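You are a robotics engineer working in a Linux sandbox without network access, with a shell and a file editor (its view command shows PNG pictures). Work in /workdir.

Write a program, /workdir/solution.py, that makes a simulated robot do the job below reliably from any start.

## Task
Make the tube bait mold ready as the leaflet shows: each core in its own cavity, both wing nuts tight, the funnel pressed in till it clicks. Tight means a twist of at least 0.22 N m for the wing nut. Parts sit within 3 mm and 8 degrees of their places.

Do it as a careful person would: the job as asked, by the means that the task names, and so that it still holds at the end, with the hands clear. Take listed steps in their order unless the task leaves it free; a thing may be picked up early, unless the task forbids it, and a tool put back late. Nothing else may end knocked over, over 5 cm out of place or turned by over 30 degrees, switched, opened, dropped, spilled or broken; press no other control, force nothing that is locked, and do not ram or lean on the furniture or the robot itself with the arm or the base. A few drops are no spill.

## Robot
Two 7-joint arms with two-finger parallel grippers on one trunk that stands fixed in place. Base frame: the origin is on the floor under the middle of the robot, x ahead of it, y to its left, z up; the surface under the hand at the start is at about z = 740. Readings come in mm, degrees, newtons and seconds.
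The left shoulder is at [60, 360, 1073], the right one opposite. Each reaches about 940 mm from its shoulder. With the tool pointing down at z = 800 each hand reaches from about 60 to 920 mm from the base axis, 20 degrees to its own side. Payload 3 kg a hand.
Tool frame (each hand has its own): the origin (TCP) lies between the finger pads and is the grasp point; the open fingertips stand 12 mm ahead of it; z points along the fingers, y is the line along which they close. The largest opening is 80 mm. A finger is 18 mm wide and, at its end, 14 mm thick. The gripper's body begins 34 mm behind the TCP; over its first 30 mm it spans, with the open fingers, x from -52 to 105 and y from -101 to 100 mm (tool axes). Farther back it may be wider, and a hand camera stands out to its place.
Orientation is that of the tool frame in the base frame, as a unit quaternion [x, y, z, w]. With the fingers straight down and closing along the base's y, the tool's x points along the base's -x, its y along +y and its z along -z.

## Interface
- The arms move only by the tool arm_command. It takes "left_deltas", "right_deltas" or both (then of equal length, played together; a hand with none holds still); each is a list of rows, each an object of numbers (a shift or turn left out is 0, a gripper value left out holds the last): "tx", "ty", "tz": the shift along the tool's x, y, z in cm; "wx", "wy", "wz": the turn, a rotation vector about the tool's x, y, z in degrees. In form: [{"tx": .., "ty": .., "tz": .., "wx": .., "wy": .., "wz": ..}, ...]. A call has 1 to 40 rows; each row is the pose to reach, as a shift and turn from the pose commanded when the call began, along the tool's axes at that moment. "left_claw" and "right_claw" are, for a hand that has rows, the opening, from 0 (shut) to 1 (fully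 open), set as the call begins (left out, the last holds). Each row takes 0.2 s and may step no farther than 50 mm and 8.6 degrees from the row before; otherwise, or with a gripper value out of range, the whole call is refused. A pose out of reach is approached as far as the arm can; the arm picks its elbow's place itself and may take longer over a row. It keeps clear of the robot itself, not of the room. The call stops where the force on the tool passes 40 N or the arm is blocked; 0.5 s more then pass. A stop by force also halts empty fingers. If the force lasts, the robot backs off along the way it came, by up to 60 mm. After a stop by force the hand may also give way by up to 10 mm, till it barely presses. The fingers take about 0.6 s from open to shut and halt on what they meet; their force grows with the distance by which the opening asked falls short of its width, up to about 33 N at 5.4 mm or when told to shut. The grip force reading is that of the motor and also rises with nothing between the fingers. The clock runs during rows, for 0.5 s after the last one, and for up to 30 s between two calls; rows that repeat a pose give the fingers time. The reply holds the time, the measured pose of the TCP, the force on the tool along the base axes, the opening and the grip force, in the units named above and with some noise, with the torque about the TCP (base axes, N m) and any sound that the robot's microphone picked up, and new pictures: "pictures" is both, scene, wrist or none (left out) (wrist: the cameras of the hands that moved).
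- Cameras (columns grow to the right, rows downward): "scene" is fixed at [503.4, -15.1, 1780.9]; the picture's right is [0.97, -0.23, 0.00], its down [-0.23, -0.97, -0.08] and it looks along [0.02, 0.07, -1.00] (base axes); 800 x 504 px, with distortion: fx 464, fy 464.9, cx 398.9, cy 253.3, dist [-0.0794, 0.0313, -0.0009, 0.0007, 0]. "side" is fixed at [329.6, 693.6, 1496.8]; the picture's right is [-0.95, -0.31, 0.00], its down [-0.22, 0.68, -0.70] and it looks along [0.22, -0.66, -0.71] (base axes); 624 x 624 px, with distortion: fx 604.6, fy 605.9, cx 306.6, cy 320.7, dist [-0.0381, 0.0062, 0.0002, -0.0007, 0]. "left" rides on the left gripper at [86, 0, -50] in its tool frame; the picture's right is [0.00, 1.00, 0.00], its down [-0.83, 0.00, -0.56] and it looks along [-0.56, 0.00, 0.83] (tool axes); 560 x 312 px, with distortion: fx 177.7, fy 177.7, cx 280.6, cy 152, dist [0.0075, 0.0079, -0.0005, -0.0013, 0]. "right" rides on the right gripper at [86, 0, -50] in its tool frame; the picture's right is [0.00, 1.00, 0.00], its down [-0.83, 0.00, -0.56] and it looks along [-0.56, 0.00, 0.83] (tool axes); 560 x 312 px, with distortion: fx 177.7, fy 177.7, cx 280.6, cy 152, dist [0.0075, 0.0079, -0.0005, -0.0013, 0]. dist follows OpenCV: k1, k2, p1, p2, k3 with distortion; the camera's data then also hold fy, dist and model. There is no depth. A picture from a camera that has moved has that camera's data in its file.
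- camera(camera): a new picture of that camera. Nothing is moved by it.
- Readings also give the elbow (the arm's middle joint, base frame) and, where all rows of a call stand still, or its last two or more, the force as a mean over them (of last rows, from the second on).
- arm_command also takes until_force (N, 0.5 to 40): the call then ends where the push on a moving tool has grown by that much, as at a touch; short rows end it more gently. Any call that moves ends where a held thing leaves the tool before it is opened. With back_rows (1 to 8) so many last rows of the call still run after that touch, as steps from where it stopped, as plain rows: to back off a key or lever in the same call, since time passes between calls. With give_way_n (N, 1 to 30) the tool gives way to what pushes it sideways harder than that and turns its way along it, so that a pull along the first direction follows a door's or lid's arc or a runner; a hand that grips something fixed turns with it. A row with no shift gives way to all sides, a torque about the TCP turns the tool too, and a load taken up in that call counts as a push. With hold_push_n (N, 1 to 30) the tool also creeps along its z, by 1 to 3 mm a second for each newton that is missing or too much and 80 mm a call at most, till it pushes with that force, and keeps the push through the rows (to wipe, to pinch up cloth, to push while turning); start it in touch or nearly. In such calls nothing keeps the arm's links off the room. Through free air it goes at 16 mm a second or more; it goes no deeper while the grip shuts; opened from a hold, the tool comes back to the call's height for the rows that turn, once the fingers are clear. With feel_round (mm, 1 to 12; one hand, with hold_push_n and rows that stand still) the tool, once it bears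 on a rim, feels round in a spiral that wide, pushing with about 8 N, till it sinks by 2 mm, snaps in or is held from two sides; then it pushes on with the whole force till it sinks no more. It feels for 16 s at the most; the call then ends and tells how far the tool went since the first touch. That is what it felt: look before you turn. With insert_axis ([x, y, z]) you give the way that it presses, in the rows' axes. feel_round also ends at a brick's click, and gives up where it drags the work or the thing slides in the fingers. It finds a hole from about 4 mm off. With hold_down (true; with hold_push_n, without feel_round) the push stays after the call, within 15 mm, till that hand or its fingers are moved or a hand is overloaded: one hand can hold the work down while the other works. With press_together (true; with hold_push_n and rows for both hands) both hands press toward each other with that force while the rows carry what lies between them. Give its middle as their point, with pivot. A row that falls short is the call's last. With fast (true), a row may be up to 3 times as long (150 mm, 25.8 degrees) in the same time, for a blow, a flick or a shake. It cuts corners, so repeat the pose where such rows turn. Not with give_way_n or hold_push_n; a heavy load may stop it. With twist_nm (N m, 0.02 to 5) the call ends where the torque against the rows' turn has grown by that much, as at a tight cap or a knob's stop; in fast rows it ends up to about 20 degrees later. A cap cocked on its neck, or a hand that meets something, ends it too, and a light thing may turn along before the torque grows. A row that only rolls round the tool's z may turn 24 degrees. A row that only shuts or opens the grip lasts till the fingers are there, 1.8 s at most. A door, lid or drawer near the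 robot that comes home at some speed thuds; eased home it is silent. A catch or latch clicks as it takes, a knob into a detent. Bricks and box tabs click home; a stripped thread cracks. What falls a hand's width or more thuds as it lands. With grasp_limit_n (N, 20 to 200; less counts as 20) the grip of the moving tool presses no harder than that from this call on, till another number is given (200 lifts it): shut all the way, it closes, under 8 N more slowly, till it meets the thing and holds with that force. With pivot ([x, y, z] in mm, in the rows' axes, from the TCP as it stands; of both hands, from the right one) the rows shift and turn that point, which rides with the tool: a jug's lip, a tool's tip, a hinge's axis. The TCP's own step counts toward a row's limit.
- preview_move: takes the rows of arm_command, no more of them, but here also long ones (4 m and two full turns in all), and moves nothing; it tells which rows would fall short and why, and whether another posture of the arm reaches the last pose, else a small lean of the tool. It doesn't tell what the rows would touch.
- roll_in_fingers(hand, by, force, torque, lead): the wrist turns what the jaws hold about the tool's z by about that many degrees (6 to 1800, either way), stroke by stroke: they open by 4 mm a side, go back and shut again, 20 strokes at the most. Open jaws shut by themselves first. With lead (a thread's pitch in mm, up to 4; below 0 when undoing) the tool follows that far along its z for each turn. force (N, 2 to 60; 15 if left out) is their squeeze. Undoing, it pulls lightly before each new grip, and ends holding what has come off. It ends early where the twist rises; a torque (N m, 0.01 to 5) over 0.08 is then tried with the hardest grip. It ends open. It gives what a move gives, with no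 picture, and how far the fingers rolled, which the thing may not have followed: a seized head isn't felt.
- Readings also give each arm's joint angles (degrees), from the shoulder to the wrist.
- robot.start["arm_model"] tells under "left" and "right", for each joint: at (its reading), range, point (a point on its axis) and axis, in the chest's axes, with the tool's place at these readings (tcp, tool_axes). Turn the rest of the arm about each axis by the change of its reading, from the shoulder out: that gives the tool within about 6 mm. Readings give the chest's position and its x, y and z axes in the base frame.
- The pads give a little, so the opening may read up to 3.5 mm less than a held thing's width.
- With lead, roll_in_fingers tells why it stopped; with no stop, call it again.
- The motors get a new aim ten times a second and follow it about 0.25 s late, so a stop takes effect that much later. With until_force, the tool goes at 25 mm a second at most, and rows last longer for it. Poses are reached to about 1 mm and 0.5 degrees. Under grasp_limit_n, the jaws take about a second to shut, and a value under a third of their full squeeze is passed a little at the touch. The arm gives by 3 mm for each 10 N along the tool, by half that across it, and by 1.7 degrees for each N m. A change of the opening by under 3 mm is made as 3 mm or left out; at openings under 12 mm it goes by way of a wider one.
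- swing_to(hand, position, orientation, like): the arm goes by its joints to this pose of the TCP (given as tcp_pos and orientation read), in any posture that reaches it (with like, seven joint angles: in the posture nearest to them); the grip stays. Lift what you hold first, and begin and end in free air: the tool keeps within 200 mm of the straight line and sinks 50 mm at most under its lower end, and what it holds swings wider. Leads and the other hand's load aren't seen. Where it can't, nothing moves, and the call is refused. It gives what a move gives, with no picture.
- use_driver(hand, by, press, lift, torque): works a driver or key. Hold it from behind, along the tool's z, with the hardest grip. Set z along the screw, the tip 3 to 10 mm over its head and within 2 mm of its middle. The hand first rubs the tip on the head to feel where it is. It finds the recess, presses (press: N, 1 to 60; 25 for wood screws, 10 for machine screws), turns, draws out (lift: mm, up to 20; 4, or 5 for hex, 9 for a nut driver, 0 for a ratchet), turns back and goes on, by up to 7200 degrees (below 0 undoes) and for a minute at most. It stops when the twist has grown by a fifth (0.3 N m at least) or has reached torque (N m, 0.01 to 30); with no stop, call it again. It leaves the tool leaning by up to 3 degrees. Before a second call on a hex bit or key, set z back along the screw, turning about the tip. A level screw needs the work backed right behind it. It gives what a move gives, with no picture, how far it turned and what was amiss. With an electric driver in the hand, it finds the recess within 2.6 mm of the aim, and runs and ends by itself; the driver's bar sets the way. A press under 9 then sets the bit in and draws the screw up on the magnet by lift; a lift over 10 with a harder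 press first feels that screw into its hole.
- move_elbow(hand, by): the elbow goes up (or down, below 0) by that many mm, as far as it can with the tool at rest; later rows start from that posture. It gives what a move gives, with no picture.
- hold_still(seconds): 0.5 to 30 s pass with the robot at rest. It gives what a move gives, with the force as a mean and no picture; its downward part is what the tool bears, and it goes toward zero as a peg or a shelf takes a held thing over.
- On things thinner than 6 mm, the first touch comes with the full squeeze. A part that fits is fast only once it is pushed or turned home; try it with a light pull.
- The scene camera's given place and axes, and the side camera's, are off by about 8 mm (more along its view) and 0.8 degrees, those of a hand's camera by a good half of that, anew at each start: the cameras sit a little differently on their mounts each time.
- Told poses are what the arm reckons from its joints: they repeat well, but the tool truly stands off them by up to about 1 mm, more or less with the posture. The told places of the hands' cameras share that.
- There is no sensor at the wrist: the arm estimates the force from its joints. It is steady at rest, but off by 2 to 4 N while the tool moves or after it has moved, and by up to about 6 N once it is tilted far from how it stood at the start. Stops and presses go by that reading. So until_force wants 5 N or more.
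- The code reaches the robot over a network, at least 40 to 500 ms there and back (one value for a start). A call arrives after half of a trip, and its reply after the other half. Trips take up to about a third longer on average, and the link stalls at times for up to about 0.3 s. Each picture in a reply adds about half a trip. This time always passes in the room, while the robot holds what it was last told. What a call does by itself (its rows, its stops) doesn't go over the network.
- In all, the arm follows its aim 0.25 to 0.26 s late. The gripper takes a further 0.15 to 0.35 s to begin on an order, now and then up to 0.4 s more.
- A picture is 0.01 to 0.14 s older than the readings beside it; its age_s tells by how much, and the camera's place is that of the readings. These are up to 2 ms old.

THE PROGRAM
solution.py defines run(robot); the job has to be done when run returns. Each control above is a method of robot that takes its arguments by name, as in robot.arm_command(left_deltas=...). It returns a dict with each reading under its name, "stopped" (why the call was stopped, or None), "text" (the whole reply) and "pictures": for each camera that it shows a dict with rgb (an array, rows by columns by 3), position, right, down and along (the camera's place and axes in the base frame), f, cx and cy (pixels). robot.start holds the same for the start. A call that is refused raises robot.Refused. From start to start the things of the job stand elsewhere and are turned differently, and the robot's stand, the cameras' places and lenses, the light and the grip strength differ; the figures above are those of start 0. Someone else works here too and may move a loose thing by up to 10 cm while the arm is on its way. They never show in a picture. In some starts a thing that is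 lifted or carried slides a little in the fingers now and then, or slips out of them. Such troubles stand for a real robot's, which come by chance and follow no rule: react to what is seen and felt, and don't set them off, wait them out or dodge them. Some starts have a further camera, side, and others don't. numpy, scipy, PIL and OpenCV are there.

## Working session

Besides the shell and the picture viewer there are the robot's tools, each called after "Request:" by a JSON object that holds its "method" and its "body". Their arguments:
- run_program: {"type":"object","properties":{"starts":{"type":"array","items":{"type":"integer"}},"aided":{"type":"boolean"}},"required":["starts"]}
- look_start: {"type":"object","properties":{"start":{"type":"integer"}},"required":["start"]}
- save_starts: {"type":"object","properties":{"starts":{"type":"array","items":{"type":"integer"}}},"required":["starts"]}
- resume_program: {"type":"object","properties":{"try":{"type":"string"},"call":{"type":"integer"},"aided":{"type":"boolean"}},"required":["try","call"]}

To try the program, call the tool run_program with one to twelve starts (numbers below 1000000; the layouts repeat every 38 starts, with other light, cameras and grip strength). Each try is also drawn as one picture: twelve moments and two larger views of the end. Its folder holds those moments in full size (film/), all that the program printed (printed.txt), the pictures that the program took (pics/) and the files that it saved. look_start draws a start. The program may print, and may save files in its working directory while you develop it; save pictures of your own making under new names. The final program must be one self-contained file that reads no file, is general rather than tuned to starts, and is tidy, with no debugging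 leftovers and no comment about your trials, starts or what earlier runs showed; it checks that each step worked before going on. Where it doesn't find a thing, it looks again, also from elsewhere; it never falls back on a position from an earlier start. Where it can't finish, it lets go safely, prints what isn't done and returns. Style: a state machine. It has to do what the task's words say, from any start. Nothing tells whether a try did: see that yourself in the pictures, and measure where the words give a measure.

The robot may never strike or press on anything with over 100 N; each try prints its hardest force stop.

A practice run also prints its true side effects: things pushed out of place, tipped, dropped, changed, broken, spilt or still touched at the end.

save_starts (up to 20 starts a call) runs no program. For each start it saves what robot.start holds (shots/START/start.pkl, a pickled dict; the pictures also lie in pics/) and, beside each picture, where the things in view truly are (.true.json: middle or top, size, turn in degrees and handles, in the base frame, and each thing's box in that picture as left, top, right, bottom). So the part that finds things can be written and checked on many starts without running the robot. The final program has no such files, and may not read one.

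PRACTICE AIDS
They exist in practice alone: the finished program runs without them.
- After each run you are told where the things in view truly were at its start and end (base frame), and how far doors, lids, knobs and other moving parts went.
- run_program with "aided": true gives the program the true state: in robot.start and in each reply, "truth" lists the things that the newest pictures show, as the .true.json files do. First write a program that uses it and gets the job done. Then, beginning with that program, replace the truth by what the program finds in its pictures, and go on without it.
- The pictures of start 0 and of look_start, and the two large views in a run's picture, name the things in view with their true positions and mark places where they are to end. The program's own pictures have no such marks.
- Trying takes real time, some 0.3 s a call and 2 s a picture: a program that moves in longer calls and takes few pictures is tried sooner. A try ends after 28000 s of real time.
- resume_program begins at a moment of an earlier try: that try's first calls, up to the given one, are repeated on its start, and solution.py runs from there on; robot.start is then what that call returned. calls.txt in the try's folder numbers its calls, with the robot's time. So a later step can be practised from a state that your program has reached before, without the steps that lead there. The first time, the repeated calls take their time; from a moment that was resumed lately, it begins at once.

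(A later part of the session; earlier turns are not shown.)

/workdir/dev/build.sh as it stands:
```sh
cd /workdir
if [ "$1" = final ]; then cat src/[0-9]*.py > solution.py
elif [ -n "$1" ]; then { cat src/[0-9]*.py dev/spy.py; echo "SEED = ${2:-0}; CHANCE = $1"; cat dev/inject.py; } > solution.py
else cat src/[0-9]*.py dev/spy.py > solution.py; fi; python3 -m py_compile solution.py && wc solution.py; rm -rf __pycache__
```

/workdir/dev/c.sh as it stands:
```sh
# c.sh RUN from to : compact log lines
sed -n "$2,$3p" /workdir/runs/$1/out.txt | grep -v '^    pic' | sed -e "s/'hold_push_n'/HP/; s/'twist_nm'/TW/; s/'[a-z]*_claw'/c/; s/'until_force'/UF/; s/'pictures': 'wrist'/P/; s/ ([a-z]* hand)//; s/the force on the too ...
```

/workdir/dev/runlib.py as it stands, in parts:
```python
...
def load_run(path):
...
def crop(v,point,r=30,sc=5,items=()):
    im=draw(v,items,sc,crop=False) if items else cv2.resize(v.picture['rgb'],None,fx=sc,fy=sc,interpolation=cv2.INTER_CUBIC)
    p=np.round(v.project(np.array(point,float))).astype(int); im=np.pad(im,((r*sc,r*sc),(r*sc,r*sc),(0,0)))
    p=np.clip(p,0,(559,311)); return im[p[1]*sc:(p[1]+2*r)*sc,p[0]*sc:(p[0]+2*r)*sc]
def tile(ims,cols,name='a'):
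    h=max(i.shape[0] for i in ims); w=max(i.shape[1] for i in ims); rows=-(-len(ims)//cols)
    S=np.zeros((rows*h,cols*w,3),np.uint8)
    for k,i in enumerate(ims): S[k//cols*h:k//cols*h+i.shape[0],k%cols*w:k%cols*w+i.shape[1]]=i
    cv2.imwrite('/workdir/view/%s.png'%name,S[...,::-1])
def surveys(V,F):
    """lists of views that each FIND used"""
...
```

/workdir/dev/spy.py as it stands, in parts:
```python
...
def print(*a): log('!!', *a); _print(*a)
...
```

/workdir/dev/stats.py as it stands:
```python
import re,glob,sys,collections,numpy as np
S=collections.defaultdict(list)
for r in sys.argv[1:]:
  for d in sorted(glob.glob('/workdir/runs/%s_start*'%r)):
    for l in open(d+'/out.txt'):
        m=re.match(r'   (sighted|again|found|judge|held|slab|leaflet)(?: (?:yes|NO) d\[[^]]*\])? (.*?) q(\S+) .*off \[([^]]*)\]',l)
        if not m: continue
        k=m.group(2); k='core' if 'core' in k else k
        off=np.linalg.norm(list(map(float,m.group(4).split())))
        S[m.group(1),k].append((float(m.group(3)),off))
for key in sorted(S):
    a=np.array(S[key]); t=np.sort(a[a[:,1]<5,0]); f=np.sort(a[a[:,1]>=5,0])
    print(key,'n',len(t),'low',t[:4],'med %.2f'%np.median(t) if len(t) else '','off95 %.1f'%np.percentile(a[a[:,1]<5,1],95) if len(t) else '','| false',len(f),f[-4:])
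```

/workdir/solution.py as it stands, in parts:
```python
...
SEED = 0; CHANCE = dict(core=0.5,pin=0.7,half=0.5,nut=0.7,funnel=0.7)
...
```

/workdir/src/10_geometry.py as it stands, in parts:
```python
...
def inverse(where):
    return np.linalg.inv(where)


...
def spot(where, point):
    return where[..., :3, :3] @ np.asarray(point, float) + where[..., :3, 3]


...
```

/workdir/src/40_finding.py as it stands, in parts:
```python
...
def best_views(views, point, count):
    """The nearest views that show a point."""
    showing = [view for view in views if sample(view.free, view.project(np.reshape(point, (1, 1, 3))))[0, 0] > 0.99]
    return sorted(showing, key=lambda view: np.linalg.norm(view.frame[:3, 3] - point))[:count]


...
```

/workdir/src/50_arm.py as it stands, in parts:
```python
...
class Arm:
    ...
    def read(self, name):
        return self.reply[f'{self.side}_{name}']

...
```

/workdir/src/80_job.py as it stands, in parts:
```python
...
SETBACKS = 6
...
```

Request:
{"method": "run_program", "body": {"starts": [9,10,11,12,13,14,15,16,17], "aided": true}}

```text
start 9: the program ran to its end; ended at 2470 s after 894 calls; force stops 2, the hardest at 47 N; side effects: none; picture: runs/021_start9/film.png
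truly, at the start (base frame, mm): mold core middle [875.0, 313.0, 751.0], turned -89.0 degrees; mold core middle [777.0, 178.0, 751.0], turned -25.0 degrees; mold core middle [572.0, 189.0, 751.0], turned 63.0 degrees; mold core middle [697.0, 113.0, 751.0], turned -47.0 degrees; dowel pin middle [822.0, -222.0, 753.0], turned -56.0 degrees; dowel pin middle [884.0, -293.0, 753.0], turned -63.0 degrees; upper mold half middle [572.0, -134.0, 763.0], turned 68.0 degrees; wing nut middle [842.0, -149.0, 748.0], turned -62.0 degrees; wing nut middle [723.0, -226.0, 748.0], turned 3.0 degrees; sprue funnel middle [915.0, -360.0, 751.0], turned 21.0 degrees; pin rack middle [815.0, -330.0, 748.0], turned -90.0 degrees
truly, at the end (base frame, mm): mold core middle [701.0, -28.0, 771.0], turned -90.0 degrees; mold core middle [703.0, -55.0, 771.0], turned -90.0 degrees; mold core middle [706.0, -84.0, 771.0], turned -90.0 degrees; mold core middle [709.0, -111.0, 771.0], turned -90.0 degrees; dowel pin middle [750.0, -1.0, 770.0], turned -11.0 degrees; dowel pin middle [750.0, -138.0, 770.0], turned 61.0 degrees; upper mold half middle [632.0, -141.0, 788.0], turned -141.0 degrees; wing nut middle [842.0, -149.0, 748.0], turned -62.0 degrees; wing nut middle [724.0, -227.0, 748.0], turned -3.0 degrees; sprue funnel middle [915.0, -360.0, 751.0], turned 21.0 degrees
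blue core: injected drop
blue core: the fingers met something on their way down
blue core: it is not where it was seen
blue core: it is no longer where it was
second dowel pin: injected drop
upper half: injected drop
upper half: the yellow core is not in its place
yellow core: it is not in sight
yellow core: it is not where it was seen
yellow core: the arm did not get there
yellow core: the arm did not get there
Not done: upper half, first wing nut, second wing nut, funnel.

start 10: the program ran to its end; ended at 2246 s after 849 calls; force stops 0; side effects: none; picture: runs/021_start10/film.png
truly, at the start (base frame, mm): mold core middle [473.0, 127.0, 751.0], turned -130.0 degrees; mold core middle [809.0, 296.0, 751.0], turned 66.0 degrees; mold core middle [683.0, 368.0, 751.0], turned 73.0 degrees; mold core middle [539.0, 237.0, 751.0], turned -53.0 degrees; dowel pin middle [735.0, -309.0, 753.0], turned -33.0 degrees; dowel pin middle [610.0, -227.0, 753.0], turned -3.0 degrees; upper mold half middle [639.0, -104.0, 763.0], turned -103.0 degrees; wing nut middle [793.0, 121.0, 748.0], turned -157.0 degrees; wing nut middle [499.0, -154.0, 748.0], turned 84.0 degrees; sprue funnel middle [569.0, 175.0, 751.0], turned 66.0 degrees; pin rack middle [765.0, -130.0, 748.0], turned -90.0 degrees
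truly, at the end (base frame, mm): mold core middle [651.0, 172.0, 771.0], turned -90.0 degrees; mold core middle [653.0, 144.0, 771.0], turned -91.0 degrees; mold core middle [656.0, 116.0, 771.0], turned -90.0 degrees; mold core middle [659.0, 88.0, 771.0], turned -91.0 degrees; dowel pin middle [700.0, 62.0, 770.0], turned -145.0 degrees; dowel pin middle [688.0, 156.0, 773.0], turned 170.0 degrees; upper mold half middle [639.0, -104.0, 763.0], turned -103.0 degrees; wing nut middle [793.0, 121.0, 748.0], turned -157.0 degrees; wing nut middle [499.0, -154.0, 748.0], turned 84.0 degrees; sprue funnel middle [550.0, 209.0, 751.0], turned -105.0 degrees
red core: injected drop
green core: it has slipped
blue core: it has slipped
first dowel pin: injected drop
first dowel pin: there is no way to take it
first dowel pin: there is no way to take it
second dowel pin: injected drop
second dowel pin: the first dowel pin is not in its place
first dowel pin: there is no way to take it
first dowel pin: there is no way to take it
first dowel pin: the first dowel pin is not in its place
first dowel pin: the first dowel pin is not in its place
Not done: first dowel pin, upper half, first wing nut, second wing nut, funnel.

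start 11: the program ran to its end; ended at 3348 s after 1240 calls; force stops 0; side effects: none; picture: runs/021_start11/film.png
truly, at the start (base frame, mm): mold core middle [567.0, 2.0, 751.0], turned 128.0 degrees; mold core middle [870.0, 72.0, 751.0], turned -114.0 degrees; mold core middle [617.0, -107.0, 751.0], turned 17.0 degrees; mold core middle [724.0, 185.0, 751.0], turned 29.0 degrees; dowel pin middle [553.0, 48.0, 753.0], turned 178.0 degrees; dowel pin middle [883.0, -82.0, 753.0], turned -150.0 degrees; upper mold half middle [642.0, -255.0, 763.0], turned 72.0 degrees; wing nut middle [703.0, -392.0, 748.0], turned 84.0 degrees; wing nut middle [532.0, -223.0, 748.0], turned -136.0 degrees; sprue funnel middle [822.0, -42.0, 751.0], turned 95.0 degrees; pin rack middle [815.0, -280.0, 748.0], turned -90.0 degrees
truly, at the end (base frame, mm): mold core middle [701.0, 22.0, 771.0], turned -90.0 degrees; mold core middle [704.0, -6.0, 771.0], turned -91.0 degrees; mold core middle [706.0, -34.0, 771.0], turned -90.0 degrees; mold core middle [709.0, -62.0, 771.0], turned -90.0 degrees; dowel pin middle [750.0, -88.0, 770.0], turned 29.0 degrees; dowel pin middle [750.0, 48.0, 770.0], turned -136.0 degrees; upper mold half middle [720.0, -20.0, 791.0], turned -90.0 degrees; wing nut middle [714.0, -88.0, 795.0], turned -12.0 degrees; wing nut middle [714.0, 48.0, 795.0], turned 154.0 degrees; sprue funnel middle [754.0, -20.0, 791.0], turned -17.0 degrees
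red core: it is not where it was seen
red core: injected drop
yellow core: injected drop
blue core: injected drop
upper half: injected drop
upper half: it is not in sight
second wing nut: injected drop
funnel: injected drop
The mold is ready.

start 12: the program ran to its end; ended at 2048 s after 758 calls; force stops 0; side effects: none; picture: runs/021_start12/film.png
truly, at the start (base frame, mm): mold core middle [439.0, 251.0, 751.0], turned -57.0 degrees; mold core middle [691.0, 181.0, 751.0], turned -28.0 degrees; mold core middle [636.0, 231.0, 751.0], turned -2.0 degrees; mold core middle [643.0, 377.0, 751.0], turned 86.0 degrees; dowel pin middle [740.0, 19.0, 753.0], turned 4.0 degrees; dowel pin middle [686.0, -85.0, 753.0], turned 37.0 degrees; upper mold half middle [576.0, -345.0, 763.0], turned -44.0 degrees; wing nut middle [442.0, 145.0, 748.0], turned 150.0 degrees; wing nut middle [444.0, -181.0, 748.0], turned -88.0 degrees; sprue funnel middle [444.0, -69.0, 751.0], turned -155.0 degrees; pin rack middle [715.0, -230.0, 748.0], turned -90.0 degrees; mold leaflet middle [925.0, 81.0, 873.0], turned -97.0 degrees
truly, at the end (base frame, mm): mold core middle [601.0, 72.0, 771.0], turned -89.0 degrees; mold core middle [604.0, 44.0, 771.0], turned -90.0 degrees; mold core middle [606.0, 16.0, 771.0], turned -89.0 degrees; mold core middle [608.0, -12.0, 771.0], turned -90.0 degrees; dowel pin middle [650.0, 98.0, 770.0], turned -146.0 degrees; dowel pin middle [521.0, 250.0, 745.0], turned -60.0 degrees; upper mold half middle [576.0, -345.0, 763.0], turned -44.0 degrees; wing nut middle [442.0, 145.0, 748.0], turned 150.0 degrees; wing nut middle [444.0, -181.0, 748.0], turned -88.0 degrees; sprue funnel middle [444.0, -69.0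, 751.0], turned -155.0 degrees
red core: injected drop
yellow core: injected drop
blue core: injected drop
second dowel pin: injected drop
second dowel pin: it is no longer where it was
second dowel pin: it is not where it was seen
second dowel pin: there is no way to take it
second dowel pin: it is not where it was seen
second dowel pin: there is no way to take it
Not done: second dowel pin, upper half, first wing nut, second wing nut, funnel.

start 13: the program ran to its end; ended at 3561 s after 1294 calls; force stops 0; side effects: none; picture: runs/021_start13/film.png
truly, at the start (base frame, mm): mold core middle [545.0, 156.0, 751.0], turned -171.0 degrees; mold core middle [800.0, 37.0, 751.0], turned 66.0 degrees; mold core middle [550.0, 283.0, 751.0], turned -162.0 degrees; mold core middle [673.0, 284.0, 751.0], turned -143.0 degrees; dowel pin middle [464.0, -237.0, 753.0], turned -49.0 degrees; dowel pin middle [874.0, -306.0, 753.0], turned -167.0 degrees; upper mold half middle [563.0, -257.0, 763.0], turned -102.0 degrees; wing nut middle [511.0, 15.0, 748.0], turned -66.0 degrees; wing nut middle [776.0, -164.0, 748.0], turned 8.0 degrees; sprue funnel middle [834.0, -77.0, 751.0], turned 127.0 degrees; pin rack middle [765.0, -280.0, 748.0], turned -90.0 degrees
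truly, at the end (base frame, mm): mold core middle [651.0, 23.0, 771.0], turned -90.0 degrees; mold core middle [653.0, -6.0, 771.0], turned -90.0 degrees; mold core middle [656.0, -34.0, 771.0], turned -89.0 degrees; mold core middle [658.0, -62.0, 771.0], turned -90.0 degrees; dowel pin middle [678.0, 15.0, 773.0], turned -41.0 degrees; dowel pin middle [700.0, 49.0, 770.0], turned -171.0 degrees; upper mold half middle [563.0, -257.0, 763.0], turned -102.0 degrees; wing nut middle [505.0, 13.0, 747.0], turned -64.0 degrees; wing nut middle [776.0, -164.0, 748.0], turned 8.0 degrees; sprue funnel middle [834.0, -77.0, 751.0], turned 127.0 degrees
red core: injected drop
red core: it has slipped
yellow core: it has slipped
yellow core: it has slipped
yellow core: it is not where it was seen
yellow core: injected drop
green core: injected drop
blue core: injected drop
first dowel pin: injected drop
first dowel pin: it is not where it was seen
first dowel pin: there is no way to take it
second dowel pin: it is not in sight
second dowel pin: there is no way to take it
second dowel pin: there is no way to take it
second dowel pin: there is no way to take it
second dowel pin: there is no way to take it
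second dowel pin: there is no way to take it
Not done: second dowel pin, upper half, first wing nut, second wing nut, funnel.

start 14: the program ran to its end; ended at 2359 s after 858 calls; force stops 0; side effects: none; picture: runs/021_start14/film.png
truly, at the start (base frame, mm): mold core middle [451.0, 239.0, 751.0], turned 160.0 degrees; mold core middle [587.0, 221.0, 751.0], turned -76.0 degrees; mold core middle [501.0, 377.0, 751.0], turned -109.0 degrees; mold core middle [718.0, 332.0, 751.0], turned -56.0 degrees; dowel pin middle [511.0, -55.0, 753.0], turned 161.0 degrees; dowel pin middle [728.0, -77.0, 753.0], turned -111.0 degrees; upper mold half middle [582.0, -215.0, 763.0], turned 171.0 degrees; wing nut middle [445.0, -270.0, 748.0], turned 103.0 degrees; wing nut middle [747.0, -11.0, 748.0], turned 46.0 degrees; sprue funnel middle [439.0, -340.0, 751.0], turned 177.0 degrees; pin rack middle [715.0, -230.0, 748.0], turned -90.0 degrees
truly, at the end (base frame, mm): mold core middle [601.0, 72.0, 771.0], turned -90.0 degrees; mold core middle [603.0, 44.0, 771.0], turned -89.0 degrees; mold core middle [606.0, 16.0, 771.0], turned -90.0 degrees; mold core middle [608.0, -12.0, 771.0], turned -90.0 degrees; dowel pin middle [650.0, -38.0, 770.0], turned -169.0 degrees; dowel pin middle [671.0, 54.0, 765.0], turned -10.0 degrees; upper mold half middle [582.0, -215.0, 763.0], turned 171.0 degrees; wing nut middle [445.0, -270.0, 748.0], turned 103.0 degrees; wing nut middle [747.0, -11.0, 748.0], turned 46.0 degrees; sprue funnel middle [439.0, -340.0, 751.0], turned 177.0 degrees
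yellow core: injected drop
green core: injected drop
blue core: injected drop
first dowel pin: injected drop
second dowel pin: injected drop
second dowel pin: it is not where it was seen
second dowel pin: it is not where it was seen
second dowel pin: the first dowel pin is not in its place
first dowel pin: it is not in sight
first dowel pin: the first dowel pin is not in its place
Not done: first dowel pin, upper half, first wing nut, second wing nut, funnel.

start 15: the program ran to its end; ended at 2846 s after 1082 calls; force stops 0; side effects: none; picture: runs/021_start15/film.png
truly, at the start (base frame, mm): mold core middle [718.0, 249.0, 751.0], turned 120.0 degrees; mold core middle [551.0, 112.0, 751.0], turned 137.0 degrees; mold core middle [710.0, 345.0, 751.0], turned 57.0 degrees; mold core middle [645.0, 162.0, 751.0], turned 86.0 degrees; dowel pin middle [834.0, -191.0, 753.0], turned -162.0 degrees; dowel pin middle [777.0, -5.0, 753.0], turned -19.0 degrees; upper mold half middle [603.0, -369.0, 763.0], turned -13.0 degrees; wing nut middle [589.0, -48.0, 748.0], turned 33.0 degrees; wing nut middle [556.0, -144.0, 748.0], turned 179.0 degrees; sprue funnel middle [789.0, 72.0, 751.0], turned 35.0 degrees; pin rack middle [765.0, -280.0, 748.0], turned -90.0 degrees
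truly, at the end (base frame, mm): mold core middle [651.0, 22.0, 771.0], turned -90.0 degrees; mold core middle [653.0, -6.0, 771.0], turned -90.0 degrees; mold core middle [656.0, -34.0, 771.0], turned -90.0 degrees; mold core middle [659.0, -62.0, 771.0], turned -90.0 degrees; dowel pin middle [700.0, -88.0, 770.0], turned 88.0 degrees; dowel pin middle [700.0, 48.0, 770.0], turned -89.0 degrees; upper mold half middle [584.0, -119.0, 777.0], turned -49.0 degrees; wing nut middle [459.0, -81.0, 747.0], turned -99.0 degrees; wing nut middle [538.0, -149.0, 748.0], turned 146.0 degrees; sprue funnel middle [789.0, 72.0, 751.0], turned 35.0 degrees
red core: injected drop
yellow core: injected drop
green core: injected drop
green core: it has slipped
blue core: injected drop
first dowel pin: injected drop
first dowel pin: it has slipped
second dowel pin: injected drop
upper half: injected drop
upper half: it is not in sight
upper half: it is not in sight
upper half: it is not in sight
upper half: it is not in sight
upper half: it is not in sight
Not done: upper half, first wing nut, second wing nut, funnel.

start 16: the program ran to its end; ended at 1982 s after 732 calls; force stops 0; side effects: none; picture: runs/021_start16/film.png
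truly, at the start (base frame, mm): mold core middle [404.0, 1.0, 751.0], turned 23.0 degrees; mold core middle [672.0, -77.0, 751.0], turned 7.0 degrees; mold core middle [424.0, 221.0, 751.0], turned 85.0 degrees; mold core middle [491.0, 230.0, 751.0], turned 3.0 degrees; dowel pin middle [636.0, -18.0, 753.0], turned -34.0 degrees; dowel pin middle [738.0, -190.0, 753.0], turned -163.0 degrees; upper mold half middle [558.0, -299.0, 763.0], turned -101.0 degrees; wing nut middle [528.0, -441.0, 748.0], turned -150.0 degrees; wing nut middle [753.0, -241.0, 748.0], turned -136.0 degrees; sprue funnel middle [420.0, -279.0, 751.0], turned 123.0 degrees; pin rack middle [665.0, -280.0, 748.0], turned -90.0 degrees; mold leaflet middle [876.0, 88.0, 873.0], turned -99.0 degrees
truly, at the end (base frame, mm): mold core middle [551.0, 22.0, 771.0], turned -90.0 degrees; mold core middle [553.0, -6.0, 771.0], turned -91.0 degrees; mold core middle [556.0, -34.0, 771.0], turned -91.0 degrees; mold core middle [558.0, -61.0, 771.0], turned -88.0 degrees; dowel pin middle [752.0, -5.0, 745.0], turned -25.0 degrees; dowel pin middle [600.0, 48.0, 770.0], turned 49.0 degrees; upper mold half middle [558.0, -299.0, 763.0], turned -101.0 degrees; wing nut middle [528.0, -441.0, 748.0], turned -150.0 degrees; wing nut middle [753.0, -241.0, 748.0], turned -136.0 degrees; sprue funnel middle [420.0, -279.0, 751.0], turned 123.0 degrees; pin rack middle [665.0, -280.0, 748.0], turned -90.0 degrees
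yellow core: injected drop
first dowel pin: there is no way to take it
first dowel pin: there is no way to take it
first dowel pin: injected drop
second dowel pin: there is no way to take it
second dowel pin: there is no way to take it
second dowel pin: there is no way to take it
second dowel pin: there is no way to take it
second dowel pin: there is no way to take it
second dowel pin: there is no way to take it
Not done: second dowel pin, upper half, first wing nut, second wing nut, funnel.

start 17: the program ran to its end; ended at 2521 s after 975 calls; force stops 0; side effects: none; picture: runs/021_start17/film.png
truly, at the start (base frame, mm): mold core middle [476.0, -48.0, 751.0], turned 168.0 degrees; mold core middle [582.0, 108.0, 751.0], turned 66.0 degrees; mold core middle [556.0, 261.0, 751.0], turned 148.0 degrees; mold core middle [699.0, 226.0, 751.0], turned 17.0 degrees; dowel pin middle [843.0, 122.0, 753.0], turned -23.0 degrees; dowel pin middle [859.0, -399.0, 753.0], turned 91.0 degrees; upper mold half middle [595.0, -250.0, 763.0], turned 125.0 degrees; wing nut middle [858.0, -257.0, 748.0], turned -110.0 degrees; wing nut middle [565.0, -47.0, 748.0], turned 40.0 degrees; sprue funnel middle [769.0, -17.0, 751.0], turned 30.0 degrees; pin rack middle [765.0, -280.0, 748.0], turned -90.0 degrees
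truly, at the end (base frame, mm): mold core middle [651.0, 22.0, 771.0], turned -90.0 degrees; mold core middle [654.0, -5.0, 771.0], turned -89.0 degrees; mold core middle [656.0, -34.0, 771.0], turned -90.0 degrees; mold core middle [658.0, -62.0, 771.0], turned -90.0 degrees; dowel pin middle [707.0, 83.0, 752.0], turned 159.0 degrees; dowel pin middle [700.0, 48.0, 770.0], turned 106.0 degrees; upper mold half middle [595.0, -250.0, 763.0], turned 125.0 degrees; wing nut middle [858.0, -257.0, 748.0], turned -110.0 degrees; wing nut middle [565.0, -47.0, 748.0], turned 40.0 degrees; sprue funnel middle [769.0, -17.0, 751.0], turned 30.0 degrees
red core: injected drop
yellow core: injected drop
yellow core: it has slipped
green core: injected drop
first dowel pin: injected drop
first dowel pin: it is not where it was seen
first dowel pin: there is no way to take it
first dowel pin: there is no way to take it
second dowel pin: there is no way to take it
second dowel pin: there is no way to take it
second dowel pin: there is no way to take it
second dowel pin: there is no way to take it
second dowel pin: there is no way to take it
second dowel pin: there is no way to take it
Not done: second dowel pin, upper half, first wing nut, second wing nut, funnel.
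```

```bash
cd /workdir
cat > dev/drops.py <<'EOF'
exec(open('/workdir/dev/runlib.py').read())
# drops.py BATCH kindword : true place and close pictures of the thing at the last survey
import re
NAME={'pin':'dowel pin','half':'upper mold half','nut':'wing nut','funnel':'sprue funnel','core':'mold core'}
ims=[]
for s in sys.argv[3:]:
    d='/workdir/runs/%s_start%s'%(sys.argv[1],s); V,F=load_run(d); S=surveys(V,F)[-1]
    mold=[e['pose'] for e in F if e['kind']=='lower half'][-1]
    T={}
    for v in S:
        for u in v.truth:
            if u['name']==NAME[sys.argv[2]]: T[tuple(u['centre'])]=u
    for u in T.values():
        c=np.array(u['centre']); l=spot(inverse(mold),c)
        if abs(abs(l[0])-68)<2 and abs(l[1]-30)<2: continue
        print(s,'local',l.round(0),'yaw',u['yaw'],'tilt',u['tilt'],'base',c)
        r=45 if sys.argv[2]!='half' else 110
        ims+=[cv2.resize(crop(v,c,r,4),(300,300),interpolation=cv2.INTER_AREA) for v in best_views(S,c,2)]
tile(ims,4)
EOF
python3 dev/drops.py 021 pin 10 12 13 14 16 17
```

```text
10 local [-26.  18.  33.] yaw 170.0 tilt 90 base [688. 156. 773.]
12 local [-220.  -99.    5.] yaw -60.0 tilt 90 base [521. 250. 745.]
13 local [-35.   9.  31.] yaw -41.0 tilt 90 base [678.  15. 773.]
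14 local [-24.  51.  23.] yaw -10.0 tilt 0 base [671.  54. 765.]
16 local [-15. 182.   4.] yaw -25.0 tilt 90 base [752.  -5. 745.]
17 local [-103.   37.   10.] yaw 159.0 tilt 132 base [707.  83. 752.]
```

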